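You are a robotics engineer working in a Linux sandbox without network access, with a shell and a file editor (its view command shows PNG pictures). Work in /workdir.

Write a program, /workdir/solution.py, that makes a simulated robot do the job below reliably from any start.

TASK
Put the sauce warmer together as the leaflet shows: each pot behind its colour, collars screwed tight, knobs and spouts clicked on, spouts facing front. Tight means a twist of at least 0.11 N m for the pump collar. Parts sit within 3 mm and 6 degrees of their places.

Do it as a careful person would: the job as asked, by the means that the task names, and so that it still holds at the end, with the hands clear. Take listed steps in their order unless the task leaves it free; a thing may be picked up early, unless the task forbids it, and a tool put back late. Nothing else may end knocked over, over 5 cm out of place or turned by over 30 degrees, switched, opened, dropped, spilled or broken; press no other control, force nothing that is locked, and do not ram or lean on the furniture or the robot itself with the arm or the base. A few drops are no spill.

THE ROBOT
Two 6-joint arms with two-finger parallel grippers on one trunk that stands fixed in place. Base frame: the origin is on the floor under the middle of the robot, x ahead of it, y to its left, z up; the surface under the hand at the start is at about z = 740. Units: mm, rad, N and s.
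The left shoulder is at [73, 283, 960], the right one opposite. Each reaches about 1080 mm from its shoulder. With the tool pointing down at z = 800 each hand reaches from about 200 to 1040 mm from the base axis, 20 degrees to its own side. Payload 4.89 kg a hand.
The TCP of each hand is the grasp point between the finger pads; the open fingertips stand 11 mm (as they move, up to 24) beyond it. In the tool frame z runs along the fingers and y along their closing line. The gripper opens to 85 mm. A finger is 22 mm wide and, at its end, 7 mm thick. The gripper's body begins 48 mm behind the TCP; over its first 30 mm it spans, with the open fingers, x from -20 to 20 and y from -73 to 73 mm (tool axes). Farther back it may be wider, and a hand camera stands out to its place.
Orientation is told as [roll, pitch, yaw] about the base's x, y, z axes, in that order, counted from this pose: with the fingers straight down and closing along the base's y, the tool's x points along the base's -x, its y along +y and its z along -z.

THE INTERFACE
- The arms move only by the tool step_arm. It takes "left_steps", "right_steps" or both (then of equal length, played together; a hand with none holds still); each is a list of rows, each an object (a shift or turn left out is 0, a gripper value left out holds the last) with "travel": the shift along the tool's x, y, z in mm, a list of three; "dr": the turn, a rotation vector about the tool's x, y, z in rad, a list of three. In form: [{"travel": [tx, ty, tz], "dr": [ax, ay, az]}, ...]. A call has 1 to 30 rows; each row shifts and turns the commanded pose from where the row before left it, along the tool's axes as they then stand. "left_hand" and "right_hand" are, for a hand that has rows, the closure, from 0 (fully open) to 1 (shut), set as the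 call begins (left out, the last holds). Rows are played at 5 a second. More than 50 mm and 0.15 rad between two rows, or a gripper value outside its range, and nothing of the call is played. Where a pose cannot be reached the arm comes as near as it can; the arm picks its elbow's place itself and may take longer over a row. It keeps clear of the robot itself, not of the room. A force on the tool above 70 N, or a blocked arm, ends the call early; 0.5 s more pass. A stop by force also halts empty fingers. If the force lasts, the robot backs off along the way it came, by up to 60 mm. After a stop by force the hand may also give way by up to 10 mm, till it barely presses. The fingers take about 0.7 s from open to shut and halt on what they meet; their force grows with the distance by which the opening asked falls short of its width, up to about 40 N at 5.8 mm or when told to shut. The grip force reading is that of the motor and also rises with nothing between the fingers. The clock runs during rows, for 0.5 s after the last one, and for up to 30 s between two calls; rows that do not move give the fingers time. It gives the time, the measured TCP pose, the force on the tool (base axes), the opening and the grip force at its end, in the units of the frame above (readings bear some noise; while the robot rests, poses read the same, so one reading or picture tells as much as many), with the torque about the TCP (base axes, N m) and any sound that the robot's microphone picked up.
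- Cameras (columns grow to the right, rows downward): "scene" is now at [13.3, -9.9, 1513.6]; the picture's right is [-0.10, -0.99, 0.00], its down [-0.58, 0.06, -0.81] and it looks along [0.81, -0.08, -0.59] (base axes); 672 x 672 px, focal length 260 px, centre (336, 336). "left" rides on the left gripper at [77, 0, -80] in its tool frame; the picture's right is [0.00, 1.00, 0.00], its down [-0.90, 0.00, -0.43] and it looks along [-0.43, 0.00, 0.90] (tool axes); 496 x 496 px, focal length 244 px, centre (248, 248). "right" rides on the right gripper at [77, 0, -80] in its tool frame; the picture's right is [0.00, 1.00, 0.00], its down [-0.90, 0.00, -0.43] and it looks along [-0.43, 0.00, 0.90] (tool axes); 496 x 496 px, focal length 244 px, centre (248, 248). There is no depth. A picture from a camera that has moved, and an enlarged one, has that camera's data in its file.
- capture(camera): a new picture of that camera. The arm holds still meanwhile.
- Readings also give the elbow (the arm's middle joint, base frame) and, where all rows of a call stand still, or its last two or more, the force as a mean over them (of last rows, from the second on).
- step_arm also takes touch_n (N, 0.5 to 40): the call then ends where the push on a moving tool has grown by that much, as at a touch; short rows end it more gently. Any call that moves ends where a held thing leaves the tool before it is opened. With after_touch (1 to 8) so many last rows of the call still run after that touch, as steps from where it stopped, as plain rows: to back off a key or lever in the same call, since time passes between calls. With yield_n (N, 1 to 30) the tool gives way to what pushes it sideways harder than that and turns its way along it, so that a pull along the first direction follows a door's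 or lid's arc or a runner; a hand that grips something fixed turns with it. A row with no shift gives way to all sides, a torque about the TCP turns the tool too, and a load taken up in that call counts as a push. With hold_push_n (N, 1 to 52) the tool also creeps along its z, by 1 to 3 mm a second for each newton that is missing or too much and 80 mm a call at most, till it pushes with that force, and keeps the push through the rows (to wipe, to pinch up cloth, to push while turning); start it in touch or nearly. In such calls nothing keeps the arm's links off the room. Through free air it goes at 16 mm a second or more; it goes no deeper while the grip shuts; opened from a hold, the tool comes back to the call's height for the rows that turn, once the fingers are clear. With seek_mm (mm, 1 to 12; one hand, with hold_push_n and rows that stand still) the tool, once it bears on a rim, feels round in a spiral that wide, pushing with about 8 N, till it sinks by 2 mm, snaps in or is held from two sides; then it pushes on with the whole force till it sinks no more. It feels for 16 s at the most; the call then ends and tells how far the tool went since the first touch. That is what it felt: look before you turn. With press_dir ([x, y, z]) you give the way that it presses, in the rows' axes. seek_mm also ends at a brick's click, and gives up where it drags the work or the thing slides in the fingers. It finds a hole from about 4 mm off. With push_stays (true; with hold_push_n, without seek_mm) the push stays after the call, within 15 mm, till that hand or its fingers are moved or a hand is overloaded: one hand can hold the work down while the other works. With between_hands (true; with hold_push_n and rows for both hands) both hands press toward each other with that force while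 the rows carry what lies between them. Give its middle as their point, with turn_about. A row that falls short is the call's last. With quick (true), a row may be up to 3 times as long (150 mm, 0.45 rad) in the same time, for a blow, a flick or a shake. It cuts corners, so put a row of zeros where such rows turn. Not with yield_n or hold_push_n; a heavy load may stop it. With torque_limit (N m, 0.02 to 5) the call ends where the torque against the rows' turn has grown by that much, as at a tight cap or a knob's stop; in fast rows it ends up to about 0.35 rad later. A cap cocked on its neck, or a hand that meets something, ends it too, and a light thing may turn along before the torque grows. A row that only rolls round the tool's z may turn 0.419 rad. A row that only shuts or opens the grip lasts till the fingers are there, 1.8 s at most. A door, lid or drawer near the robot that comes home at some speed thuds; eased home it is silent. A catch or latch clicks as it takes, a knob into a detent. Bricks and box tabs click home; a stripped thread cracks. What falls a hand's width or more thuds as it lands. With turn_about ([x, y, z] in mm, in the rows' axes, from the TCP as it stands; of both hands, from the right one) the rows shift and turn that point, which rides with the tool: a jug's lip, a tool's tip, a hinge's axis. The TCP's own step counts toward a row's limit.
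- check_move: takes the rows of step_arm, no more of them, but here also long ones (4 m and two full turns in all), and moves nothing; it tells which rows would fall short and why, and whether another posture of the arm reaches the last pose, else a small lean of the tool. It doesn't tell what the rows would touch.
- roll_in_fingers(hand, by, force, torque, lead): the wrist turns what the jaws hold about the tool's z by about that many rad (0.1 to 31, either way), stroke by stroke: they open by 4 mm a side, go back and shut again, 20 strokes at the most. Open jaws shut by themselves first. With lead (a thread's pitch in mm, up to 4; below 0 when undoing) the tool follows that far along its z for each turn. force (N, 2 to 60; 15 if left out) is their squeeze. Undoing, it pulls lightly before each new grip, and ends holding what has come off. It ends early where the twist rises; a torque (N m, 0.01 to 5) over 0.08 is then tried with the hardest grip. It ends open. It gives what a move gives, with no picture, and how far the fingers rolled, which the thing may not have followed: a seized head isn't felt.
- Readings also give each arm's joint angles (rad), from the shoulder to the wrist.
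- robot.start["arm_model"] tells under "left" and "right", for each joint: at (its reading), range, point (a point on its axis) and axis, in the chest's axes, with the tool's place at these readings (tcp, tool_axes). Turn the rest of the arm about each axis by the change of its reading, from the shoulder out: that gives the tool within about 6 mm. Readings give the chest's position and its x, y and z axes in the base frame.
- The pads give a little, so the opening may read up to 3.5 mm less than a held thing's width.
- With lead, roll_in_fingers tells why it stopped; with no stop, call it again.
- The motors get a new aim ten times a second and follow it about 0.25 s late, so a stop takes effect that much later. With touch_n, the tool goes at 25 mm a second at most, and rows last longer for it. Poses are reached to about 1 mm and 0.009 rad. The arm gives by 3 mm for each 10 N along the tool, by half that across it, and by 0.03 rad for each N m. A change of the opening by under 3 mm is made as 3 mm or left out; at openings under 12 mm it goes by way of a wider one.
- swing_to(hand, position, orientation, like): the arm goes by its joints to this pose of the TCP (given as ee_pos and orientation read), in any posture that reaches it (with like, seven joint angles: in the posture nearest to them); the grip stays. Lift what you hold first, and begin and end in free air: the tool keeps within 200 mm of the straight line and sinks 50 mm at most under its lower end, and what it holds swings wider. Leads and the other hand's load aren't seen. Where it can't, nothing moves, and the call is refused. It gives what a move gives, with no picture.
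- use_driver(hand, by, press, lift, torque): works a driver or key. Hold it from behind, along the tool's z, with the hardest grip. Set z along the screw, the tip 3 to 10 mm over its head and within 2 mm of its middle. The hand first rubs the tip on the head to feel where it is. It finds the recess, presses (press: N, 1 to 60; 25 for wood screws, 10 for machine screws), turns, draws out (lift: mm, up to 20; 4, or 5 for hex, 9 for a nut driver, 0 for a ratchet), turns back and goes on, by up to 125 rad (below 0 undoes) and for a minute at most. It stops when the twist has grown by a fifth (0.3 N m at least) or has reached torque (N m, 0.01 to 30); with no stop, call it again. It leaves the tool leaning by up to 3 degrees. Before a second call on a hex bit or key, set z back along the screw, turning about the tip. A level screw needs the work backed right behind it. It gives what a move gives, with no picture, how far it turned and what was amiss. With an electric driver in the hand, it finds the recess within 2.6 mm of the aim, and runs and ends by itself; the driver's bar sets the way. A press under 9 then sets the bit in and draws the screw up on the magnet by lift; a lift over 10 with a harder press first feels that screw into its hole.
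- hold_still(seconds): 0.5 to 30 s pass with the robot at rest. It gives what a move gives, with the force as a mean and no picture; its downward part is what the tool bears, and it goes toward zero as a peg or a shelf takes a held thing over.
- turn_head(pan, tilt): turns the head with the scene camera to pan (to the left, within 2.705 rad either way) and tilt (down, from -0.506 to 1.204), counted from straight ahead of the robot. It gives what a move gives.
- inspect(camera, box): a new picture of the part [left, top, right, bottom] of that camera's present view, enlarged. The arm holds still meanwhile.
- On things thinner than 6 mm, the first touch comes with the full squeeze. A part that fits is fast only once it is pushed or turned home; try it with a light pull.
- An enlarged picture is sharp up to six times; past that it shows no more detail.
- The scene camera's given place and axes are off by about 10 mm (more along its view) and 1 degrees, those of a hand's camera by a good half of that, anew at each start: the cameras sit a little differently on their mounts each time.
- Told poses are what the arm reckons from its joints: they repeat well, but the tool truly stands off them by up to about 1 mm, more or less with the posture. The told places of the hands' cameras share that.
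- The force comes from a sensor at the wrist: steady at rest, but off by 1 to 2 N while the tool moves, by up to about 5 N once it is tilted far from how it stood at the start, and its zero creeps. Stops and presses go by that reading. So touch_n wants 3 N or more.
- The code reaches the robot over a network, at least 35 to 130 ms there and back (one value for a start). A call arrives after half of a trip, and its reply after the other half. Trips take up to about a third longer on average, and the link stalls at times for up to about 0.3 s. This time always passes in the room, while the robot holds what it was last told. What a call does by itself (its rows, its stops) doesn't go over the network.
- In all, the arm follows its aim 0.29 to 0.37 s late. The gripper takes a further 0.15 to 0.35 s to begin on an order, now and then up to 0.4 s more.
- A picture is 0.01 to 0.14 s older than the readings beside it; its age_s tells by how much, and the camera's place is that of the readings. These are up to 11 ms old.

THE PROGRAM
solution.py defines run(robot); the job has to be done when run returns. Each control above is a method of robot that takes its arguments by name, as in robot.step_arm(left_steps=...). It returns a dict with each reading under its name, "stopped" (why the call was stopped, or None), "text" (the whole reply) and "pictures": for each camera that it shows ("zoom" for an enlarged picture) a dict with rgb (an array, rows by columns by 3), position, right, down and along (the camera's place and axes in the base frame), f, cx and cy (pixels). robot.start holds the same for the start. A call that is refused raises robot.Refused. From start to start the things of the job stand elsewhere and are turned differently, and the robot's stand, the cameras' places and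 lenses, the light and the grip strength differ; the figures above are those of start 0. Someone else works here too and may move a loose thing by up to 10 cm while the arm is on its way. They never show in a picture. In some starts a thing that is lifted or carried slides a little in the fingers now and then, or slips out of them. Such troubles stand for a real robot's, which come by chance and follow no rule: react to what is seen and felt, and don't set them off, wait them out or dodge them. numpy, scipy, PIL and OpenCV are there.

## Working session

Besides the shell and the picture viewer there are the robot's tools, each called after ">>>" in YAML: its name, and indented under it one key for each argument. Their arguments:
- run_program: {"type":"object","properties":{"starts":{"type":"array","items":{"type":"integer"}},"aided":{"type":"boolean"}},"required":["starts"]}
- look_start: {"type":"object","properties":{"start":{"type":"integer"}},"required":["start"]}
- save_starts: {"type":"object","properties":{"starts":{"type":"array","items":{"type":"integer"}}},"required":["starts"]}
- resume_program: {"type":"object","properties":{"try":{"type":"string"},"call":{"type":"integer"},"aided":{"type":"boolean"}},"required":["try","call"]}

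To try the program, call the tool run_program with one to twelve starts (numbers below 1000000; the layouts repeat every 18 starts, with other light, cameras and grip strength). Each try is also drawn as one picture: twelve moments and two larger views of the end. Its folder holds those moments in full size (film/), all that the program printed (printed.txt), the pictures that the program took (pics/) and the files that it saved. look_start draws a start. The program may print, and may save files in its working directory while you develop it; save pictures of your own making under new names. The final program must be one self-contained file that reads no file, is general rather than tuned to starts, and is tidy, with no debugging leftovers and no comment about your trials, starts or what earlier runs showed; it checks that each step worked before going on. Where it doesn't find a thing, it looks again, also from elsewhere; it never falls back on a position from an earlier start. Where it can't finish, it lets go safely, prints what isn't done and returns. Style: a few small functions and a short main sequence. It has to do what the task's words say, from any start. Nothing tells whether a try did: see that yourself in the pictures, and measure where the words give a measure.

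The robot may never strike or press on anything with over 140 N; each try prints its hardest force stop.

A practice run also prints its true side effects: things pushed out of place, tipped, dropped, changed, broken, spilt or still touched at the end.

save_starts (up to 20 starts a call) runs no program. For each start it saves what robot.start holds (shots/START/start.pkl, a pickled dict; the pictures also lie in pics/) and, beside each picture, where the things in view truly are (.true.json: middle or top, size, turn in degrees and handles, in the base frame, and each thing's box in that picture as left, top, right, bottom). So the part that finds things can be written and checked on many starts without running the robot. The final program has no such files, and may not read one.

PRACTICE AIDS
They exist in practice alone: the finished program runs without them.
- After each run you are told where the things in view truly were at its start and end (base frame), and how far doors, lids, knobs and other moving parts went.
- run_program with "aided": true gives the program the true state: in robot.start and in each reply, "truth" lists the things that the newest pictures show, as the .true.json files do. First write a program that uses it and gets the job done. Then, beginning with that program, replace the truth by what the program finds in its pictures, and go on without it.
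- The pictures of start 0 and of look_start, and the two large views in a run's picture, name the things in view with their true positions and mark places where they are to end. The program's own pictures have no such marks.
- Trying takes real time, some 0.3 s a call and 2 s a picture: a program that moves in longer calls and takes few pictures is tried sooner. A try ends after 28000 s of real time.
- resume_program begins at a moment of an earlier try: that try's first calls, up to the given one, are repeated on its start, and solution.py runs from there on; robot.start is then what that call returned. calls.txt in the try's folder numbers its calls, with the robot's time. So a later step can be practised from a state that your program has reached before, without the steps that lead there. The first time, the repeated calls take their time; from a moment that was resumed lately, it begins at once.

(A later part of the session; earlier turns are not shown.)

```bash
cd /workdir; cat src/a_head.py src/b_shapes.py src/c_vision.py
```

```text
"""Puts the sauce warmer together: pots, pump bodies, springs, plungers, collars, spouts, knobs."""
from contextlib import suppress
from dataclasses import dataclass, field, replace
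from functools import cached_property, lru_cache
from itertools import permutations, product

import cv2
import numpy as np
from scipy.spatial.distance import cdist
from scipy.spatial.transform import Rotation

TABLE = 740.0
CRUISE = TABLE + 135    # whatever travels stays above this
HOVER = 35              # a part waits so far above its place while the hand looks
SURE = 0.38             # least sureness for a thing found by a search
GOOD = 0.55             # least share of an outline that has to lie on edges
UP = np.array([0.0, 0.0, 1.0])


class Trouble(Exception):
    """A step did not work."""


# ---------------------------------------------------------------- poses (4 x 4 matrices)

def frame(position=(0, 0, 0), turn=(0, 0, 0)):
    pose = np.eye(4)
    pose[:3, :3] = Rotation.from_rotvec(turn).as_matrix()
    pose[:3, 3] = position
    return pose


def upright(x, y, z=TABLE, yaw=0.0):
    return frame((x, y, z), (0, 0, yaw))


def apply(pose, points):
    return np.asarray(points, float) @ pose[:3, :3].T + pose[:3, 3]


def inv(pose):
    return np.linalg.inv(pose)


def shifted(pose, by):
    return frame(by) @ pose


def attitude(pose):
    return shifted(pose, -pose[:3, 3])


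def raised(pose, by):
    return shifted(pose, by * UP)


def spun(pose, centre, angle):
    """The pose turned about the vertical through centre."""
    return upright(*centre[:2], 0, angle) @ upright(-centre[0], -centre[1], 0) @ pose


def yaw_of(pose):
    return np.arctan2(pose[1, 0] - pose[0, 1], pose[0, 0] + pose[1, 1])


def lean_of(pose):
    return np.arccos(np.clip(pose[2, 2], -1, 1))


def turn_of(pose):
    return Rotation.from_matrix(pose[:3, :3]).as_rotvec()


def apart(a, b):
    """Distance on the level between two poses."""
    return np.hypot(*(a[:2, 3] - b[:2, 3]))


def wrap(angle):
    return (angle + np.pi) % (2 * np.pi) - np.pi


def first(pair):
    return pair[0]


def unit(v):
    return v / np.maximum(np.linalg.norm(v, axis=-1, keepdims=True), 1e-9)



# ---------------------------------------------------------------- shapes (mm, foot at the origin, front toward -x)

@dataclass(eq=False)
class Shape:
    """Solids, which hide and obstruct, and the edges that show in a picture."""
    name: str
    middle: tuple = (0, 0, 0)
    step: float = 2.0                            # spacing of the points on its edges
    yaws: tuple = (0,)                           # turns under which it is looked for
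    drums: list = field(default_factory=list)    # x, y, radius, low, high
    boxes: list = field(default_factory=list)    # low corner, high corner
    lines: list = field(default_factory=list)    # sharp edges
    tubes: list = field(default_factory=list)    # axis, radius
    grain: list = field(default_factory=list)    # edges that are only roughly in place

    def drum(self, radius, low, high, x=0.0, bevel=0.0):
        self.drums.append((x, 0, radius - bevel, low, high))
        self.tubes.append(([(x, 0, low), (x, 0, high - bevel)], radius))
        return self.edges(circle(radius, low, x), circle(radius - bevel, high, x))

    def edges(self, *lines):
        self.lines += lines
        return self

    @cached_property
    def solids(self):
        """Points on the surface of each solid."""
        drums = [np.vstack([circle(radius, z, x, y)[::4] for z in spaced(low, high, 12)])
                 for x, y, radius, low, high in self.drums]
        return drums + [np.array([p for p in product(*map(spaced, low, high)) if np.isclose(p, [low, high]).any()])
                        for low, high in self.boxes]

    @cached_property
    def cloud(self):
        return np.vstack(self.solids)

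    def lying(self, pose):
        """The pose's attitude, with the shape's middle over the origin and its lowest point at its level."""
        cloud = apply(pose, self.cloud)
        return shifted(pose, -np.r_[cloud.mean(0)[:2], cloud[:, 2].min()])


def spaced(low, high, most=8):
    return np.linspace(low, high, min(int(np.ceil((high - low) / most)), 14) + 1)


def circle(radius, z, x=0.0, y=0.0, arc=(0, 2 * np.pi)):
    angles = np.linspace(*arc, 145)
    return np.c_[x + radius * np.cos(angles), y + radius * np.sin(angles), np.full(145, z)]


def helix(radius, turns, heights):
    at = np.arange(0, turns[-1], 1 / 24)
    return np.c_[radius * np.cos(2 * np.pi * at), radius * np.sin(2 * np.pi * at), np.interp(at, turns, heights)]


def panel(low, high):
    """The rectangle that spans y between two opposite corners."""
    return [low, (low[0], high[1], low[2]), high, (high[0], low[1], high[2]), low]


def resample(line, step):
    """Evenly spaced points on a line of points, and the line's direction at each."""
    line = np.asarray(line, float)
    legs = np.diff(line, axis=0)
    ends = np.r_[0, np.cumsum(np.linalg.norm(legs, axis=1))]
    count = max(2, int(ends[-1] / step))
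    at = (np.arange(count) + 0.5) * ends[-1] / count
    leg = np.searchsorted(ends, at) - 1
    tangents = unit(legs[leg])
    return line[leg] + (at - ends[leg])[:, None] * tangents, tangents


WELLS, PEGS, NIPPLE = (60.0, -60.0), (52.0, -52.0), -34.0
ASKEW, ANY = tuple(np.linspace(-0.56, 0.56, 15)), tuple(np.arange(24) * np.pi / 12)
HOUSING = Shape("housing", (0, 0, 60), 3, ASKEW, boxes=[((-68.6, -124, 0), (68, 124, 76.7))]).edges(
    *(line for y in WELLS for line in (circle(48.15, 80, y=y), circle(46, 76.7, y=y, arc=(-1.3, 1.3)),
                                       panel((-68.7, y - 44.9, 30.2), (-68.7, y + 44.9, 61.3)))))
POT = Shape("pot", (0, 0, 90), 3, drums=[(0, 0, 43, 0, 100)], tubes=[([(0, 0, 10), (0, 0, 100)], 44.9)]).edges(
    circle(44.9, 100), circle(41.55, 100), circle(42.5, 0))
BODY = Shape("pump body", (0, 0, 105), 2, drums=[(0, 0, 40, 86, 94)],
             tubes=[([(NIPPLE, 0, 20), (NIPPLE, 0, 86)], 4)]).edges(circle(11.3, 122))
BODY.drum(24, 0, 4).drum(14, 4, 86).drum(48, 94, 99).drum(14, 99, 122, bevel=1).drum(5, 99, 114, NIPPLE, 1.2)
OUTLET = Shape("outlet", step=1.5, drums=list(BODY.drums)).drum(5, 99, 114, NIPPLE, 1.2)
SPRING = Shape("spring", (0, 0, 55), 2.5, grain=[circle(9.5, z) for z in range(7, 66, 6)]).drum(9.4, 0.8, 69.2)
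SPRING.edges(circle(7.9, 69.2))
COILS = Shape("coils", (0, 0, 55), 2.5, drums=[(0, 0, 8, 0, 66)], tubes=[(helix(8.6, (0, 1, 12, 13), (0.8, 2.4, 67.6, 69.2)), 0.85)])
PLUNGER = Shape("plunger", (0, 0, 65), 1.5).drum(9.85, 0, 28).drum(5, 28, 85, bevel=1.2)
COLLAR = Shape("collar", (0, 0, 10), 1.5).drum(19.1, 0, 16).edges(circle(5.45, 16), circle(14.6, 0))
SPOUT = Shape("spout", (0, 0, 15), 1.5, boxes=[((-52, -3, 33), (0, 3, 39))],
              tubes=[([(0, 0, 24), (0, 0, 28), (-2.5, 0, 33.7), (-8, 0, 36), (-46, 0, 36), (-52, 0, 33.5), (-55.5, 0, 25)], 4.4)]
              ).drum(8.95, 0, 20)
KNOB = Shape("knob", (0, 0, 16), 1.5, drums=[(0, 0, 11, 23, 25.3)]).drum(10.85, 0, 14).drum(17, 14, 23)
BLOCK = Shape("draining block", (0, 0, 24), 3, ASKEW,
              boxes=[((-22, -75, 0), (22, 75, 24))] + [((-22, y - 4, 24), (-16, y + 4, 55)) for y in PEGS],
              drums=[(0, y, 4.5, 24, 36) for y in PEGS]).edges(
    panel((-22.1, -75.1, 24), (22.1, 75.1, 24)), circle(10.75, 24), [(-22, -75, 1), (-22, 75, 1)])
LEAFLET = Shape("leaflet", (75, 0, 130), 8, ASKEW[4:11],
                boxes=[((15 * i, -210, 0), (200, 210, 26.5 * (i + 1))) for i in range(10)]).edges(
    panel((0, -210, 1), (149, 210, 264)))


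def fingertip(width):
    """How far the fingertips stand beyond the TCP at this opening."""
    return np.sqrt(57.15 ** 2 - (width / 2 - 5.5) ** 2) - 32.8


@lru_cache
def hand_shape(least, most, whole=True):
    """The hand, or its fingers alone, in the tool frame, with the room taken between two openings."""
    end = fingertip(least)
    boxes = [((-20, -73, -90), (20, 73, -48)), ((58, -35, -130), (100, 35, -82)), ((-55, -40, -240), (40, 40, -88))] * whole
    for half, thick, back, front in ((11, 7, end - 6, end), (11, 14, end - 40, end - 6), (18, 26, -48, end - 40)):
        near, far = least / 2, most / 2 + thick
        boxes += [((-half, near, back), (half, far, front)), ((-half, -far, back), (half, -near, front))]
    return Shape("hand", boxes=boxes)


@dataclass(eq=False)
class Thing:
    shape: Shape
    pose: np.ndarray
    clicked: bool = False

    @property
    def cloud(self):
        return apply(self.pose, self.shape.cloud)

    @property
    def place(self):
        return self.pose[:3, 3]

    @property
    def middle(self):
        return self.cloud.mean(0)
# ---------------------------------------------------------------- seeing

class View:
    """A picture, the pose of its camera, and the things that may hide others in it."""

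    def __init__(self, picture, camera, blockers=()):
        self.camera, self.blockers = camera, list(blockers)
        self.f = picture["f"]
        self.centre = np.array([picture["cx"], picture["cy"]]) - 0.5
        self.rgb = picture["rgb"].astype(np.float32)
        self.image = cv2.GaussianBlur(np.sqrt(self.rgb + 10), (0, 0), 0.8)

    @property
    def eye(self):
        return self.camera[:3, 3]

    def project(self, points):
        local = (points - self.eye) @ self.camera[:3, :3]
        return self.centre + self.f * local[..., :2] / np.maximum(local[..., 2:], 1)

    def cells(self, points, shifts):
        """Rows and columns of the points under each of the shifts; outside the picture, those of its border."""
        still, moved = ((a @ self.camera[:3, :3]).T.astype(np.float32) for a in (points - self.eye, shifts))
        x, y, z = still[:, None] + moved[:, :, None]
        scale = self.f / z.clip(1)
        return [(a * scale + float(c + 0.5)).astype(np.int32).clip(0, len(self.rgb) - 1) for a, c in zip((y, x), self.centre[::-1])]

    def scale(self, points):
        """Pixels for each mm at these points."""
        return self.f / np.maximum((points - self.eye) @ self.camera[:3, 2], 1)

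    def shows(self, pixels, margin=3):
        return ((pixels > margin) & (pixels < np.array(self.rgb.shape[1::-1]) - margin)).all(-1)

    def normals(self, points, tangents):
        along = unit(self.project(points + 0.05 * tangents) - self.project(points))
        return along[..., ::-1] * [1, -1]


def told_camera(picture):
    axes = np.array([picture[key] for key in ("right", "down", "along")]).T
    return frame(picture["position"], Rotation.from_matrix(axes).as_rotvec())


def sample(image, pixels):
    pixels = pixels.astype(np.float32)
    return cv2.remap(image, pixels[..., 0], pixels[..., 1], cv2.INTER_LINEAR, borderMode=cv2.BORDER_REPLICATE)


def hidden(shape, eye, points):
    """Which points the shape's solids hide from the eye (all in the shape's frame)."""
    rays = eye - points
    rays = np.where(np.abs(rays) < 1e-6, 1e-6, rays)
    result = np.zeros(len(points), bool)
    for x, y, radius, low, high in shape.drums:
        offset, flat = points[:, :2] - (x, y), (rays[:, :2] ** 2).sum(1)
        middle = -(offset * rays[:, :2]).sum(1) / flat
        half = np.sqrt(np.maximum(middle ** 2 - ((offset ** 2).sum(1) - (radius - 0.3) ** 2) / flat, 0))
        ends = (np.array([[low + 0.3], [high - 0.3]]) - points[:, 2]) / rays[:, 2]
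        result |= (np.maximum(middle - half, ends.min(0)).clip(0) < np.minimum(middle + half, ends.max(0)).clip(None, 1))
    for low, high in shape.boxes:
        ends = (np.array([np.add(low, 0.3), np.subtract(high, 0.3)])[:, None] - points) / rays
        result |= ends.min(0).max(1).clip(0) < ends.max(0).min(1).clip(None, 1)
    return result


def outline(shape, eye, step, extra=()):
    """Points on the edges that the eye sees, and their directions (all in the shape's frame)."""
    curves = shape.lines + list(extra)
    for line, radius in shape.tubes:
        line = resample(line, step)[0]
        along = unit(np.gradient(line, axis=0))
        side = np.cross(along, eye - line)
        near = radius / np.linalg.norm(side, axis=1, keepdims=True).clip(radius)
        curves += [line + radius * (near * unit(np.cross(side, along)) + way * np.sqrt(1 - near ** 2) * unit(side))
                   for way in (1, -1)]
    points, tangents = (np.concatenate(part) for part in zip(*(resample(curve, step) for curve in curves)))
    seen = ~hidden(shape, eye, points)
    return points[seen], tangents[seen]


def visible_edges(view, shape, pose, step):
    points, tangents = outline(shape, apply(inv(pose), view.eye), step)
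    points, tangents = apply(pose, points), tangents @ pose[:3, :3].T
    seen = view.shows(view.project(points))
    for other in view.blockers:
        seen &= ~hidden(other.shape, apply(inv(other.pose), view.eye), apply(inv(other.pose), points))
    return points[seen], tangents[seen]


def exposure(views, shape, pose):
    """Whether the pictures could show enough of the shape's outline, from 0 to 1."""
    shares = [len(visible_edges(view, shape, pose, 3)[0]) / len(outline(shape, apply(inv(pose), view.eye), 3)[0]) for view in views]
    return min(1, np.mean(shares) / 0.6)


def match_edges(view, shape, pose, reach):
    """For each outline point: the way to the picture's edge (mm, within reach), its normal and its weight."""
    points, tangents = visible_edges(view, shape, pose, shape.step)
    if len(points) < 12:
        return points[:0], points[:0], np.zeros(0), np.zeros(0)
    pixels, normals, scale = view.project(points), view.normals(points, tangents), view.scale(points)
    span = max(3, int(np.ceil(reach * np.median(scale))))
    offsets = np.arange(-span - 2, span + 3)
    across = pixels[:, None] + offsets[:, None] * normals[:, None]
    along = normals[:, None, ::-1] * [1, -1] * max(3, 0.8 * shape.step * np.median(scale))
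    profile = np.mean([sample(view.image, across + k * along) for k in np.linspace(-1, 1, 7)], 0)
    slope = np.linalg.norm(profile[:, 2:] - profile[:, :-2], axis=2)
    before, peak, after = slope[:, :-2], slope[:, 1:-1], slope[:, 2:]
    strength = peak / (peak + 0.35) * ((peak >= before) & (peak >= after))
    best = (strength * np.exp(-0.7 * (offsets[2:-2] / span) ** 2)).argmax(1)
    before, peak, after, strength = (a[np.arange(len(best)), best] for a in (before, peak, after, strength))
    gap = best - span + np.clip(0.5 * (after - before) / np.maximum(2 * peak - before - after, 1e-6), -0.5, 0.5)
    ways = unit(np.cross(tangents, points - view.eye))
    gain = ((view.project(points + 0.1 * ways) - pixels) * normals).sum(1) * 10
    return points, ways, gap / gain, strength ** 2


def fit(views, shape, guess, slack, reach=3.0, mount_slack=None):
    """Fits the shape's outline to the pictures. slack says how far the pose may be from the guess (three
    shifts and three turns); with mount_slack the camera's mounting is fitted too.
    Returns the share of the outline that lies on edges, and the pose."""
    if shape is SPRING and views[-1].scale(guess[:3, 3]) > 2.5:
        quality, pose = max((fit(views, COILS, guess @ frame(turn=yaw * UP), slack, reach) for yaw in ANY[::3]), key=first)
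        return quality, pose @ frame(turn=-yaw_of(inv(guess) @ pose) * UP)
    pivot = frame(apply(guess, shape.middle))
    prior = 1 / np.square(np.r_[slack, np.full(6, 1e-9) if mount_slack is None else mount_slack] + 1e-9)
    cameras, change, pose = [view.camera for view in views], np.zeros(12), guess
    finest = np.median([1.2 / view.scale(pivot[:3, 3]) for view in views]).clip(0.25)
    for reach in np.r_[np.geomspace(max(reach, 2 * finest), 2 * finest, 7), 2 * finest]:
        rows, gaps, weights = [], [], []
        for view in views:
            points, ways, gap, weight = match_edges(view, shape, pose, reach)
            own = [ways, np.cross(points - apply(pose, shape.middle), ways)]
            mount = [-a @ view.camera[:3, :3] for a in (ways, np.cross(points - view.eye, ways))]
            rows.append(np.hstack(own + mount))
            gaps.append(gap)
            weights.append(weight)
        rows, gaps, weights = np.vstack(rows), np.concatenate(gaps), np.concatenate(weights)
        if not len(gaps):
            return 0.0, guess
        step = np.zeros(12)
        for width in (reach, reach / 2, reach / 3):
            trust = weights / (1 + ((gaps - rows @ step) / width) ** 2) ** 2 / (4 * finest * reach)
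            step = np.linalg.solve(rows.T * trust @ rows + np.diag(prior), rows.T @ (trust * gaps) - prior * change)
        change += step
        pose = pivot @ frame(change[:3], change[3:6]) @ inv(pivot) @ guess
        for view, camera in zip(views, cameras):
            view.camera = camera @ frame(change[6:9], change[9:])
    return float(np.mean((np.abs(gaps - rows @ step) < 1.2 * finest) & (weights > 0.1))), pose


@lru_cache(2)
def edge_evidence(view, blur):
    """For eight directions: how surely an edge with that normal lies within blur pixels."""
    gx, gy = (cv2.Sobel(view.image, cv2.CV_32F, *order) / 4 for order in ((1, 0), (0, 1)))
    xx, yy, xy = (cv2.GaussianBlur((a * b).sum(2), (0, 0), 0.7) for a, b in ((gx, gx), (gy, gy), (gx, gy)))
    power = xx + yy + 1e-6
    disc = cv2.getStructuringElement(cv2.MORPH_ELLIPSE, (2 * blur + 1,) * 2)
    agreement = [((xx - yy) * np.cos(a) + 2 * xy * np.sin(a)) / power for a in np.arange(8) * np.pi / 4]
    maps = np.array([cv2.dilate((power / (power + 0.3) * a.clip(0) ** 3).astype(np.float32), disc) for a in agreement])
    maps[:, [0, -1]] = maps[:, :, [0, -1]] = 0
    return maps - 0.4 * np.roll(maps, 4, axis=0)


def search(view, shape, centre, half, attitudes, ground=None):
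    """The likeliest poses of the shape within half of centre, on the ground if given, each with its score."""
    grid = 1.3 * shape.step if ground is None else 3
    evidence = edge_evidence(view, int(np.ceil(0.5 * grid * view.scale(centre))))
    count = np.ceil(half / 60)
    patch = half / count
    square = np.array([(x, y, 0) for x, y in product(np.arange(-patch, patch, grid), repeat=2)])
    hits = []
    for dx, dy in product((2 * np.arange(count) + 1) * patch - half, repeat=2):
        middle = centre + (dx, dy, 0)
        shifts = square if ground is None else square - np.outer(ground.headroom(middle + square), UP)
        for pose in (shifted(turned, middle) for turned in attitudes):
            points, tangents = outline(shape, apply(inv(pose), view.eye), 2.5 * shape.step, shape.grain)
            points = apply(pose, points)
            normals = view.normals(points, tangents @ pose[:3, :3].T)
            channel = np.round(np.arctan2(normals[:, 1], normals[:, 0]) * 8 / np.pi).astype(int) % 8
            scores = evidence[(channel, *view.cells(points, shifts))].mean(1)
            hits += [(scores[i], shifted(pose, shifts[i])) for i in np.argsort(-scores)[:60 if ground is None else 1:3]]
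    return distinct(hits, 15 if ground is None else 3)


def distinct(hits, distance):
    """The (score, pose) pairs from the best down, without those near a better one."""
    kept = []
    for score, pose in sorted(hits, key=first, reverse=True)[:300]:
        if all(apart(pose, other) > distance for _, other in kept):
            kept.append((score, pose))
    return kept


def settle(views, shape, guess, reach=3.0, loose=1.0):
    """Fits a resting thing; loose says how far its height and lean may be off the guess."""
    return fit(views, shape, guess, (6, 6, min(loose, 6), 0.01 * loose, 0.01 * loose, 0.2), reach)


def orient(view, pose):
    """The pump body's pose, turned to where the picture shows its outlet nipple."""
    def support(turned):
        _, _, gaps, weights = match_edges(view, OUTLET, turned, 1.0)
        return np.sum(np.sqrt(weights) * np.exp(-gaps ** 2))

    return max((pose @ frame(turn=yaw * UP) for yaw in np.arange(0, 2 * np.pi, 0.035)), key=support)


def spot(view, shape, centre, half):
    """Upright things of this shape near centre, the surest first, each with its sureness."""
    hits = []
    for score, pose in search(view, shape, centre, half, [frame(turn=yaw * UP) for yaw in shape.yaws])[:4]:
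        quality, pose = settle([view], shape, pose, loose=0)
        hits.append((score * quality, pose))
    return distinct(hits, 15)


def spot_fallen(view, shape, centre, half, ground):
    """The same for things that lie on the ground in any way."""
    rolls, yaws = ANY[::3] if shape is SPOUT else (0,), np.arange(32) * np.pi / 16
    turns = [(yaw, 0, 0) for yaw in yaws] + list(product(yaws, (0.4, 0.8, 1.2, np.pi / 2), rolls)) + [(0, np.pi, 0)]
    attitudes = [shape.lying(frame(turn=Rotation.from_euler("ZYZ", turn).as_rotvec())) for turn in turns]
    hits = []
    for _, pose in search(view, shape, centre, half, attitudes, ground)[:40]:
        quality, pose = settle([view], shape, pose, 5, loose=20)
        score = search(view, shape, pose[:3, 3], 2, [attitude(pose)])[0][0]
        hits.append((quality * score * exposure([view], shape, pose), pose))
    return distinct(hits, 3)


def colour_at(view, points):
    return np.log(np.median(sample(view.rgb, view.project(points)[None])[0], 0) + 5)


class Camera:
    """Takes enlarged pictures; its owner keeps camera (its pose) up to date."""

    def __init__(self, robot, name, picture):
        self.robot, self.name, self.picture = robot, name, picture

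    def look(self, points, blockers=(), margin=8):
        whole, size = View(self.picture, self.camera), len(self.picture["rgb"])
        pixels, margin = whole.project(points), margin * whole.scale(points.mean(0))
        low, high = (pixels.min(0) - margin).clip(0, size), (pixels.max(0) + margin).clip(0, size)
        side = int(np.clip(max(high - low), size / 10, size))
        left, top = (int(edge) for edge in ((low + high - side) / 2).clip(0, size - side))
        reply = self.robot.inspect(camera=self.name, box=[left, top, left + side, top + side])
        return View(reply["pictures"]["zoom"], self.camera, blockers)


class Head(Camera):
    def __init__(self, robot):
        robot.turn_head(pan=0.1, tilt=0.72)
        super().__init__(robot, "scene", robot.capture(camera="scene")["pictures"]["scene"])
        self.camera = told_camera(self.picture)
```

```bash
cd /workdir; cat src/d_arm.py src/e_plan.py
```

```text
# ---------------------------------------------------------------- the arms

def tool_pose(tips, yaw, tilt, width):
    """The tool with its fingertips at tips, closing on the level and leaning forward by tilt."""
    return frame(tips, yaw * UP) @ frame(turn=(0, np.pi - tilt, 0)) @ frame((0, 0, -fingertip(width)))


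def facing(pose):
    """The tool's yaw."""
    return np.arctan2(-pose[0, 1], pose[1, 1])


def between(start, end, stride):
    """Poses from start (left out) to end; the tool turns by way of facing forward."""
    swing = facing(end) - facing(start)
    swing = swing if abs(wrap(swing)) > 0.5 else wrap(swing)
    rest = turn_of(inv(start) @ upright(0, 0, 0, -swing) @ end)
    shift = end[:3, 3] - start[:3, 3]
    count = int(max(np.linalg.norm(shift) / stride, (abs(swing) + np.linalg.norm(rest)) / 0.14)) + 1
    return [shifted(spun(start @ frame(turn=rest * s), start[:3, 3], swing * s), shift * s)
            for s in np.arange(1, count + 1) / count]


class Arm(Camera):
    def __init__(self, robot, side):
        super().__init__(robot, side, robot.start["pictures"][side])
        self.sign = 1 if side == "left" else -1
        self.shoulder = np.array([60, 420 * self.sign, 960])
        self.home = tool_pose((380, 600 * self.sign, 1030), 0, 0, 0)
        self.held, self.hold, self.plan, self.heard = None, None, None, ""
        self.bias = np.zeros(3)    # where the tool truly is, from where the arm reckons it
        self.note(robot.start)
        self.mount = inv(self.pose) @ told_camera(self.picture)

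    def note(self, reply):
        turn = Rotation.from_euler("xyz", reply[self.name + "_orientation"]).as_rotvec()
        self.pose = frame(reply[self.name + "_ee_pos"] + self.bias, turn) @ frame(turn=(0, np.pi, 0))
        self.opening = int(reply[self.name + "_opening"])
        self.push, self.twist = reply[self.name + "_contact_force"][2], reply[self.name + "_moment"][2]
        self.heard += reply["text"]
        if self.held:
            self.held.pose = self.pose @ self.hold

    @property
    def camera(self):
        return self.pose @ self.mount

    @property
    def fingers(self):
        return Thing(hand_shape(self.opening, self.opening + 1, False), self.pose)

    def heading(self, point):
        return np.arctan2(*(point - self.shoulder)[1::-1])

    def slack(self, pose):
        """By how many mm the arm could still stretch at this tool pose; below 0 it is out of reach."""
        along = pose[:3, 2]
        wrist = pose[:3, 3] - 242 * along - self.shoulder
        plane = np.arctan2(wrist[1], wrist[0]) + self.sign * np.arcsin(min(1, 134 / np.hypot(*wrist[:2])))
        ahead = np.array([np.cos(plane), np.sin(plane), 0])
        link = unit(np.cross(along, np.cross(UP, ahead)))
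        roll = np.arctan2(np.cross(link, pose[:3, 0]) @ along, -link @ pose[:3, 0])
        if abs(roll) > 2.85 or abs(facing(pose)) > 2.85:
            return -1
        return 806 - np.hypot((wrist - 100 * link) @ ahead, wrist[2] - 100 * link[2])

    def play(self, rows, **options):
        """Plays the rows and tells whether they were stopped."""
        for row in range(0, len(rows), 30):
            try:
                reply = self.robot.step_arm(**{self.name + "_steps": rows[row:row + 30]}, **options)
            except self.robot.Refused as refusal:
                raise Trouble(f"a move was refused ({refusal})") from None
            self.note(reply)
            if reply["stopped"]:
                return True
        return False

    def move(self, *goals, stride=40, **options):
        """Goes straight from goal to goal and tells whether it was stopped."""
        rows, at = [], self.pose
        for goal in goals:
            for pose in between(at, goal, stride):
                step = inv(at) @ pose
                rows.append({"travel": step[:3, 3].round(1).tolist(), "dr": turn_of(step).tolist()})
                at = at @ frame(rows[-1]["travel"], rows[-1]["dr"])
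        return self.play(rows + [{}], **options)

    def go(self, *goals, stride=40):
        """Moves through free air."""
        stopped, miss = self.move(*goals, stride=stride), inv(self.pose) @ goals[-1]
        self.check_grip()
        if stopped or np.linalg.norm(miss[:3, 3]) > 12 or np.linalg.norm(turn_of(miss)) > 0.06:
            raise Trouble("the arm did not get where it was sent")

    def feel(self, goal, force=4):
        """Moves slowly until the goal or a touch, and tells whether it touched."""
        return self.move(goal, stride=3, touch_n=force)

    def press(self, force, way=0.0):
        """Pushes down until the force is reached; way is how far the work may sink meanwhile."""
        self.move(raised(self.pose, -way - 0.65 * force), stride=1.5, touch_n=force)

    def seek(self):
        """Feels round for the opening on whose rim the held part bears."""
        self.play([{}] * 3, hold_push_n=8, seek_mm=4, press_dir=(-self.pose[2, :3]).tolist())

    def ease(self):
        """Takes the push off."""
        if self.push > 3:
            self.move(raised(self.pose, 0.5 * self.push), stride=4)

    def grip(self, width):
        self.play([{}], **{self.name + "_hand": float(np.clip(1 - width / 85, 0, 1))})

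    def take(self, thing):
        self.held, self.hold = thing, inv(self.pose) @ thing.pose

    def check_grip(self):
        if self.held and not -3.5 < self.opening - self.plan.step.width < 9:
            raise Trouble(f"the fingers do not hold the {self.held.shape.name}")

    def release(self, width):
        self.ease()
        self.held = None
        self.grip(width)

    def carrying(self, pose):
        """The tool pose that brings the held thing to this pose."""
        return pose @ inv(self.hold)


# ---------------------------------------------------------------- planning

class Relief:
    """The heights of the things on the table, each widened by a margin."""
    CORNER, SIZE = np.array([100, -1000]), (2000, 1300)

    def __init__(self, things, margin, above=0.0):
        self.heights = np.full(self.SIZE, TABLE + above, np.float32)
        solids = [apply(thing.pose, solid) for thing in things for solid in thing.shape.solids]
        for solid in sorted(solids, key=lambda points: points[:, 2].max()):
            hull, top = cv2.convexHull(np.round(solid[:, :2] - self.CORNER).astype(np.int32)), solid[:, 2].max() + above
            cv2.fillConvexPoly(self.heights, hull, top)
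            cv2.polylines(self.heights, [hull], True, top, 2 * margin)

    def headroom(self, points):
        x, y = np.round(points[:, :2] - self.CORNER).astype(int).clip(0, np.array(self.SIZE[::-1]) - 1).T
        return points[:, 2] - self.heights[y, x]


class Room:
    """Judges tool poses among these things; the hand has to come near those that are close."""

    def __init__(self, things, close):
        self.tight = Relief(things, 2, 1)
        self.wide = Relief([thing for thing in things if thing not in close], 16)

    def cost(self, arm, pose, hand, rise):
        """What speaks against this pose and the rise from it; infinite if it cannot be taken."""
        tilt = np.pi - lean_of(pose)
        points = apply(pose, hand.cloud)
        if tilt > 1.25 or self.tight.headroom(points).min() < 0:
            return np.inf
        slack = min(arm.slack(pose), arm.slack(raised(pose, rise)))
        if slack < 0:
            return np.inf
        crowding = np.sqrt(np.mean(self.wide.headroom(points) < 10))
        sideways = abs(wrap(facing(pose) - arm.heading(pose[:3, 3])))
        return 4 * crowding + max(0, 1 - slack / 30) + 0.12 * sideways + 0.5 * tilt


def clash(step, grasp, way=UP):
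    """Whether the hand, coming to this grasp against the way, would run into the part (all in the part's frame)."""
    hand, tool = hand_shape(step.width + 2, step.gape + 4), shifted(grasp, -1.5 * way)
    return (hidden(step.shape, 1e4 * way, apply(tool, hand.cloud)).any()
            or hidden(hand, apply(inv(tool), -1e4 * way), apply(inv(tool), step.shape.cloud)).any())


def route(arm, goal, things):
    """Poses that lead up, over all things and down to the goal."""
    relief = Relief([thing for thing in things if thing is not arm.held], 25)
    cloud = hand_shape(arm.opening, arm.opening).cloud
    if arm.held:
        cloud = np.vstack([cloud, apply(arm.hold, arm.held.shape.cloud)])
    line = [arm.pose] + between(arm.pose, goal, 38)
    for bow in (0, 50, 100, 160):
        way = [shifted(pose, (-bow * np.sin(np.pi * i / (len(line) - 1)), 0, 0)) for i, pose in enumerate(line)]
        need = np.array([pose[2, 3] + max(18 - relief.headroom(points).min(), CRUISE - points[:, 2].min())
                         for pose in way for points in [apply(pose, cloud)]])
        level = np.minimum(np.maximum.accumulate(need), np.maximum.accumulate(need[::-1])[::-1])
        level = np.maximum(level, np.linspace(max(level[0], arm.pose[2, 3]), max(level[-1], goal[2, 3]), len(way)))
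        way = [raised(pose, z - pose[2, 3]) for pose, z in zip(way, level)]
        if min(map(arm.slack, way[1:])) > -8:
            return [way[0], *way, way[-1], goal]
    raise Trouble("there is no clear way for the arm")


@dataclass
class Step:
    """How one kind of part is held and where it goes."""
    shape: Shape
    width: float         # between the pads
    gape: float          # opening before and after
    low: float           # lowest point of the fingers above the part's foot
    into: Shape          # the part that takes it
    mouth: tuple         # where they first meet, on that part
    depth: float         # how far the hand then brings it down
    push: float          # N
    sinks: float = 0.0   # how much further down it ends
    aside: float = 0.0   # of the grip from the part's axis

    def grasp(self, yaw, tilt, side=1):
        """The tool pose in the part's frame."""
        tips = (10 * np.tan(tilt) * bool(self.aside), side * self.aside, self.low + 11 * np.sin(tilt))
        return upright(0, 0, 0, yaw) @ tool_pose(tips, 0, tilt, self.width)


STEPS = {step.shape: step for step in (
    Step(POT, 4, 28, 75, HOUSING, (0, 0, 80), 68, 10, aside=43),
    Step(BODY, 28, 42, 101.5, POT, (0, 0, 100), 94, 14),
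    Step(SPRING, 19, 40, 52, BODY, (0, 0, 122), 49, 0, sinks=69),
    Step(PLUNGER, 10, 34, 58, BODY, (0, 0, 122), 48, 5),
    Step(COLLAR, 38, 54, 3, PLUNGER, (0, 0, 85), 43, 6, sinks=6),
    Step(SPOUT, 9, 28, 24.5, BODY, (NIPPLE, 0, 114), 15, 32),
    Step(KNOB, 34, 52, 6, PLUNGER, (0, 0, 85), 12, 25))}
TILTS = (0, 0.12, 0.25, 0.38, 0.5, 0.62, 0.75)


@dataclass
class Plan:
    cost: float
    arm: Arm
    part: Thing
    step: Step
    grasp: np.ndarray    # the tool in the part's frame
    way: np.ndarray      # from where the hand comes
    spin: float = 0.0    # by how much the part arrives turned from its goal


def plan_transfer(arms, things, part, goal, close):
    """The best way to bring a part that stands more or less upright to the goal."""
    step, others = STEPS[part.shape], [thing for thing in things if thing is not part]
    there, here = Room(others, close), Room(others, ())
    rise = max(step.depth + HOVER, CRUISE - goal[2, 3])
    opened, opening = hand_shape(step.gape, step.gape), hand_shape(step.width, step.gape)
    yaws = np.array((0, np.pi) if part.shape is SPOUT else ANY)
    spins = wrap(yaws - yaws[:, None])
    turning = {BODY: 2 + abs(spins), SPOUT: np.inf}.get(part.shape, 0.03 * abs(spins))
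    plans = []
    for arm, tilt, side in product(arms, TILTS, (1, -1)[:1 + bool(step.aside)]):
        grasps = [step.grasp(yaw, tilt, side) for yaw in yaws]
        picks = [np.inf if lean_of(part.pose) > 0.6 or (part.shape is BODY and clash(step, grasp))
                 else here.cost(arm, part.pose @ grasp, opened, CRUISE - part.place[2]) for grasp in grasps]
        puts = [there.cost(arm, goal @ grasp, opening, rise) for grasp in grasps]
        costs = np.add.outer(picks, puts) + np.where(abs(spins) < 0.01, 0, turning)
        pick, put = np.unravel_index(costs.argmin(), costs.shape)
        plans.append(Plan(costs[pick, put], arm, part, step, grasps[pick], part.pose[:3, 2], spins[pick, put]))
    return min(plans, key=lambda plan: plan.cost)


def crosswise_grips(arms, room, part):
    """Plans for taking a part, however it lies, across one of its round pieces."""
    above = part.pose[2, :3]
    for line, radius in (tube for tube in part.shape.tubes if 4 < tube[1] < 20):
        step = replace(STEPS[part.shape], width=2 * radius, gape=2 * radius + 20)
        hand, (points, tangents) = hand_shape(step.gape, step.gape), resample(line, 7)
        for point, along in zip(apply(part.pose, points), tangents @ part.pose[:3, :3].T):
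            yaws = np.arctan2(along[1], along[0]) + np.array(ANY[::3 if abs(along[2]) > 0.98 else 12])
            for yaw, tilt, bite, side in product(yaws, np.arange(-0.9, 1, 0.15), (8, 5, 3), (1, -1)):
                pose = tool_pose(point, yaw, tilt, step.width) @ frame((side * (11 - bite), 0, bite))
                flaw = 4 / bite + np.linalg.norm(point - part.middle) / 60 + np.random.uniform(0, 0.2)
                cost, arm = min(((room.cost(arm, pose, hand, CRUISE - TABLE), arm) for arm in arms), key=first)
                if np.isfinite(cost) and not clash(step, inv(part.pose) @ pose, above):
                    yield Plan(cost + flaw, arm, part, step, inv(part.pose) @ pose, UP)


def plan_rest(plan, room, rests):
    """The best of these (drawback, pose) pairs for setting the part down with the plan's grasp, with its cost."""
    hand = hand_shape(plan.step.width, plan.step.gape)
    return min([(np.inf, None)] + [(drawback + room.cost(plan.arm, pose @ plan.grasp, hand, CRUISE - TABLE), pose)
                                   for drawback, pose in rests], key=first)


def plan_rescue(arms, room, part, rests):
    """The best grip for bringing a part to one of these rests."""
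    least, best = np.inf, None
    for plan in sorted(crosswise_grips(arms, room, part), key=lambda plan: plan.cost):
        better = [rest for rest in rests if plan.cost + rest[0] < least]
        least, best = min((least, best), (plan.cost + plan_rest(plan, room, better)[0], plan), key=first)
    if best is None:
        raise Trouble(f"no hand can take the {part.shape.name}")
    return best


def plan_stroke(arms, things, close, part, low, by):
    """The arm, its grasp and the angle for turning a seated part as far toward by as one stroke can."""
    step = replace(STEPS[part.shape], low=low)
    room = Room([thing for thing in things if thing is not part], close)
    hand, pace = hand_shape(step.gape, step.gape), 0.2 * np.sign(by)
    strokes = []
    for arm, tilt in product(arms, TILTS[:5]):
        grasps = [step.grasp(arm.heading(part.place) + pace * i - yaw_of(part.pose), tilt) for i in range(-13, 14)]
        costs = np.array([room.cost(arm, part.pose @ grasp, hand, 75) for grasp in grasps] + [np.inf])
        for i, grasp in enumerate(grasps):
            angle = min(abs(by), 0.2 * (np.isinf(costs[i:]).argmax() - 1))
            if angle > 0 and not (part.shape is BODY and clash(step, grasp)):
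                cost = costs[i:i + int(angle / 0.2) + 1].mean() + 3 * tilt - 1.5 * np.log(angle)
                strokes.append((cost, arm, grasp, angle * np.sign(by)))
    if not strokes:
        raise Trouble(f"there is no room to turn the {part.shape.name}")
    return min(strokes, key=first)[1:]
```

```bash
cd /workdir; cat src/f_survey.py
```

```text
# ---------------------------------------------------------------- the bench and what stands on it

@dataclass(eq=False)
class Well:
    name: str
    y: float
    parts: dict


class Bench:
    def __init__(self, robot):
        self.arms = [Arm(robot, "left"), Arm(robot, "right")]
        self.head = Head(robot)
        self.housing, self.wells, self.things = None, [], []
        self.lost = []      # things as they were last known
        self.places = []    # on the table, where parts have been

    @property
    def seated(self):
        return [part for well in self.wells for part in well.parts.values()]

    @property
    def carrier(self):
        return next((arm for arm in self.arms if arm.held), None)

    def loose(self, shape):
        taken = self.seated + [arm.held for arm in self.arms]
        return [thing for thing in self.things if thing.shape is shape and thing not in taken]

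    def lacks(self, shape):
        return sum(thing.shape is shape for thing in self.things) < 2

    def besides(self, part):
        return [thing for thing in self.things if thing is not part]

    def forget(self, thing):
        self.things.remove(thing)
        self.lost.append(thing)

    def travel(self, arm, goal):
        self.park(but=arm)
        arm.go(*route(arm, goal, self.things))

    def park(self, but=None):
        for arm in self.arms:
            if arm is not but and apart(arm.pose, arm.home) > 20:
                arm.go(*route(arm, arm.home, self.things))

    def visit(self, point, distance, turn=0.0, aim=0.35):
        """Brings the camera of a free hand over the point, and gives that arm."""
        arms = sorted((arm for arm in self.arms if not arm.held), key=lambda arm: apart(arm.pose, frame(point)))
        poses = [(arm, vantage(arm, point, turn, tilt + abs(turn) / 3, distance, aim))
                 for tilt, arm in product((0, 0.15, 0.3, 0.45, 0.6), arms)]
        arm, pose = max(poses, key=lambda pair: min(pair[0].slack(pair[1]), 10))
        self.park(but=arm)
        arm.move(*route(arm, pose, self.things)[:-1])
        return arm

    def flank(self, arm):
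        """Brings the other hand's camera to where it sees this arm's load from the side, and gives that arm."""
        other, hand = self.arms[arm.sign > 0], hand_shape(0, 60).cloud[::5]

        def merit(pose):
            gap = cdist(apply(pose, hand), apply(arm.pose, hand)).min()
            return min(0, other.slack(pose), gap - 60) + abs(np.sin(facing(pose) - facing(arm.pose)))

        poses = [vantage(other, arm.held.middle, arm.sign * turn, tilt, 340)
                 for tilt, turn in product((0.55, 0.8), np.arange(-0.3, 1.4, 0.2))]
        for pose in sorted(poses, key=merit, reverse=True)[:6]:
            with suppress(Trouble):
                other.move(*route(other, pose, self.things))
                break
        return other

    def look(self, camera, *subjects, margin=8):
        """A picture of these things."""
        blockers = [thing for thing in self.things if (thing,) != subjects] + [arm.fingers for arm in self.arms]
        return camera.look(np.vstack([thing.cloud for thing in subjects]), blockers, margin)


def region(centre, half, height=110):
    return centre + np.array(list(product((-half, half), (-half, half), (0, height))))


def vantage(arm, point, turn, tilt, distance, aim=0.35):
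    """The tool pose from which the hand's camera sees the point; a small aim keeps the fingers out of the picture."""
    pose = tool_pose(point, arm.heading(point) + turn, tilt + 0.35 - aim, 0)
    return shifted(pose, point - apply(pose, arm.mount[:3, 3] + distance * np.array([-np.sin(aim), 0, np.cos(aim)])))


def find_housing(bench):
    centre = np.array([840, 80, TABLE])
    view = bench.head.look(region(centre, 420))
    sureness, pose = spot(view, HOUSING, centre, 300)[0]
    if sureness < SURE:
        raise Trouble("the housing is not to be seen")
    bench.housing = Thing(HOUSING, pose)
    bench.things = [bench.housing]
    bench.wells = [Well(name, y, {HOUSING: bench.housing}) for name, y in zip(("left", "right"), WELLS)]
    view.blockers = list(bench.things)
    bench.things += [Thing(LEAFLET, pose) for _, pose in spot(view, LEAFLET, pose[:3, 3] + (180, 0, 0), 120)[:1]]


def calibrate_hand(bench, arm):
    """Finds the camera's true mounting from several views of the housing, and makes both arms agree on its pose."""
    housing, views = bench.housing, []
    for turn, tilt in ((0, 0.3), (0.9, 0.35), (0, 0.8), (-0.9, 0.35)):
        poses = (vantage(arm, housing.place + 70 * UP, turn, tilt + more, 290) for more in (0, 0.15, 0.3))
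        bench.travel(arm, max(poses, key=lambda pose: min(arm.slack(pose), 5)))
        views.append(arm.look(housing.cloud, [arm.fingers], margin=20))
    pose = spot(views[0], HOUSING, np.r_[housing.place[:2], TABLE], 60)[0][1]
    for reach in (14, 5, 2):
        quality, pose = fit(views, HOUSING, upright(*pose[:2, 3], TABLE, yaw_of(pose)), (9, 9, 1, 0, 0, 0.1), reach,
                            mount_slack=(6, 6, 6, 0.012, 0.012, 0.012))
    if quality < 0.7:
        raise Trouble("the views of the housing do not agree")
    if arm is bench.arms[0]:
        housing.pose = upright(*pose[:2, 3], TABLE, yaw_of(pose))
    arm.mount, error = inv(arm.pose) @ views[-1].camera, housing.place - pose[:3, 3]
    arm.pose, arm.bias = shifted(arm.pose, error), arm.bias + error


def calibrate_head(bench):
    """Corrects the scene camera by the housing's known pose."""
    bench.park()
    housing = bench.housing
    view = bench.head.look(housing.cloud, margin=50)
    seen = spot(view, HOUSING, np.r_[housing.place[:2], TABLE], 60)[0][1]
    view.camera = shifted(view.camera, housing.place - seen[:3, 3])
    for reach in (6, 2):
        fit([view], HOUSING, housing.pose, np.zeros(6), reach, mount_slack=(15, 15, 15, 0.02, 0.02, 0.02))
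    bench.head.camera = view.camera


def sightings(bench, centre, view, shape):
    """Where the view seems to show this shape standing: on the draining blocks or on the table."""
    seats = {PLUNGER: [(0, 0, 4)], SPOUT: [(0, y, 24) for y in PEGS]}.get(shape)
    if not seats:
        return spot(view, shape, centre, 170)
    blocks = [block for block in bench.loose(BLOCK) if np.abs(block.place - centre).max() < 170
              and all(apart(block.pose, part.pose) > 60 for part in bench.loose(shape))]
    fits = [max((settle([view], shape, block.pose @ frame(seat), reach, loose=0) for seat in seats for reach in (3, 7)), key=first)
            for block in blocks]
    return [(0.6 * quality, pose) for quality, pose in fits]


def adopt(bench, shape, pose, avoided=()):
    """Notes a thing that has been seen, unless others take up its room."""
    thing = Thing(shape, pose)
    taken = Relief([other for other in (*bench.things, *avoided) if other.shape is not BLOCK or shape not in (PLUNGER, SPOUT)], 0)
    if bench.lacks(shape) and np.mean(taken.headroom(thing.cloud) < -5) < 0.25:
        bench.things.append(thing)


def gather(bench, sights, shape):
    """Notes the standing things of this shape that the pictures show and that are not known yet."""
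    hits = []
    for centre, view in sights:
        view.blockers += [thing for thing in bench.things if thing not in view.blockers]
        hits += [hit for hit in sightings(bench, centre, view, shape) if first(hit) > {POT: 0.5, COLLAR: 0.5, BLOCK: 0.5, KNOB: 0.6}.get(shape, SURE)]
    for _, pose in distinct(hits, 15):
        adopt(bench, shape, pose, [thing for thing in bench.lost if thing.shape is shape])


def see_around(bench, shape, guesses, views=()):
    """Looks from two sides, and notes the part if one of the guessed poses leads to it."""
    likely = Thing(shape, guesses[0])
    views = [*views, *(bench.look(bench.visit(likely.middle, 230, turn), likely, margin=30) for turn in (0.8, -0.8))]
    fits = [settle(views, shape, guess, 5, loose=20) for guess in guesses]
    quality, pose = max(((quality * exposure(views, shape, pose), pose) for quality, pose in fits), key=first)
    if quality > GOOD:
        adopt(bench, shape, upright(*pose[:3, 3], yaw_of(pose)) if lean_of(pose) < 0.04 else pose)


def hunt(bench, centre, view, shape):
    """Notes a part of this shape that lies around centre in any way."""
    ground = Relief([thing for thing in bench.things if thing.shape in (HOUSING, BLOCK, BODY)], 0)
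    found = [Thing(shape, pose) for sureness, pose in spot_fallen(view, shape, centre, 130, ground) if sureness > SURE]
    done = [thing.middle for thing in bench.things if thing.shape is shape]
    for _ in range(3):
        found = [part for part in found if all(np.linalg.norm(part.middle - place) > 25 for place in done)]
        if found and bench.lacks(shape):
            done.append(found[0].middle)
            alike = [part for part in found if np.linalg.norm(part.middle - done[-1]) <= 25][:5]
            guesses = [shifted(part.pose, depth * unit(view.eye - part.middle)) for part in alike for depth in (0, -10, 10, -20, 20)]
            see_around(bench, shape, guesses, [view])


def look_around(bench, centre, shapes):
    """Looks for the missing things of these shapes with a hand's camera."""
    arm = bench.visit(centre, 320, aim=0.1)
    view = arm.look(region(centre, 140, 50), bench.things + [arm.fingers], margin=0)
    for shape in filter(bench.lacks, shapes):
        if shape is not BLOCK and any(thing.shape is shape for thing in bench.lost):
            hunt(bench, centre, view, shape)
        else:
            gather(bench, [(centre, view)], shape)


def take_stock(bench):
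    """Looks, from ever new places, until two of each part are known."""
    shapes, near = (POT, BODY, BLOCK, COLLAR, KNOB, PLUNGER, SPOUT, SPRING), bench.housing.place + (110, 0, 0)
    for shape, thing in {thing.shape: thing for thing in bench.lost}.items():
        if bench.lacks(shape):
            near = np.r_[thing.middle[:2], TABLE]
            look_around(bench, near, [shape])
    if any(map(bench.lacks, shapes)):
        bench.park()
        tiles = [np.array([x, y, TABLE]) for x in (700, 980) for y in (-340, -40, 260, 560)]
        sights = [(centre, bench.head.look(region(centre, 165), margin=0)) for centre in tiles]
        for shape in filter(bench.lacks, shapes):
            gather(bench, sights, shape)
    stations = [bench.housing.place + (x, y, 0) for x in (110, -130) for y in (0, 220, -220, 440, -440)]
    for centre in sorted(stations, key=lambda station: np.linalg.norm(station - near)):
        if any(map(bench.lacks, STEPS)):
            look_around(bench, centre, shapes)


def refit(views, thing):
    """Brings a resting thing's pose up to date and tells whether the pictures show it there."""
    for view in views:
        view.blockers = [other for other in view.blockers if other is not thing]
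    fits = [settle(views, thing.shape, thing.pose, reach) for reach in (2, 5)]
    if max(map(first, fits)) < 0.8:
        guesses = search(views[0], thing.shape, thing.place, 12, [attitude(thing.pose)])[:2]
        fits += [settle(views, thing.shape, guess) for _, guess in guesses]
    quality, pose = max(fits, key=lambda hit: first(hit) - 0.015 * apart(hit[1], thing.pose))
    for view in views:
        view.blockers.append(thing)
    if quality > GOOD:
        thing.pose = pose
    return quality > GOOD


def review(bench):
    """Follows the housing if it has moved, and forgets the loose things that are not seen in their places."""
    bench.park()
    housing, was = bench.housing, bench.housing.pose
    view = bench.head.look(region(housing.place, 230), bench.seated)
    if not refit([view], housing):
        housing.pose = spot(view, HOUSING, np.r_[housing.place[:2], TABLE], 120)[0][1]
    for part in set(bench.seated) - {housing}:
        part.pose = housing.pose @ inv(was) @ part.pose
    for thing in [thing for shape in (BLOCK, *STEPS) for thing in bench.loose(shape)]:
        if not refit([bench.head.look(thing.cloud, bench.things, 20)], thing):
            bench.forget(thing)
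    take_stock(bench)


def survey(bench):
    bench.park()
    find_housing(bench)
    for arm in bench.arms:
        calibrate_hand(bench, arm)
    calibrate_head(bench)
    take_stock(bench)
```

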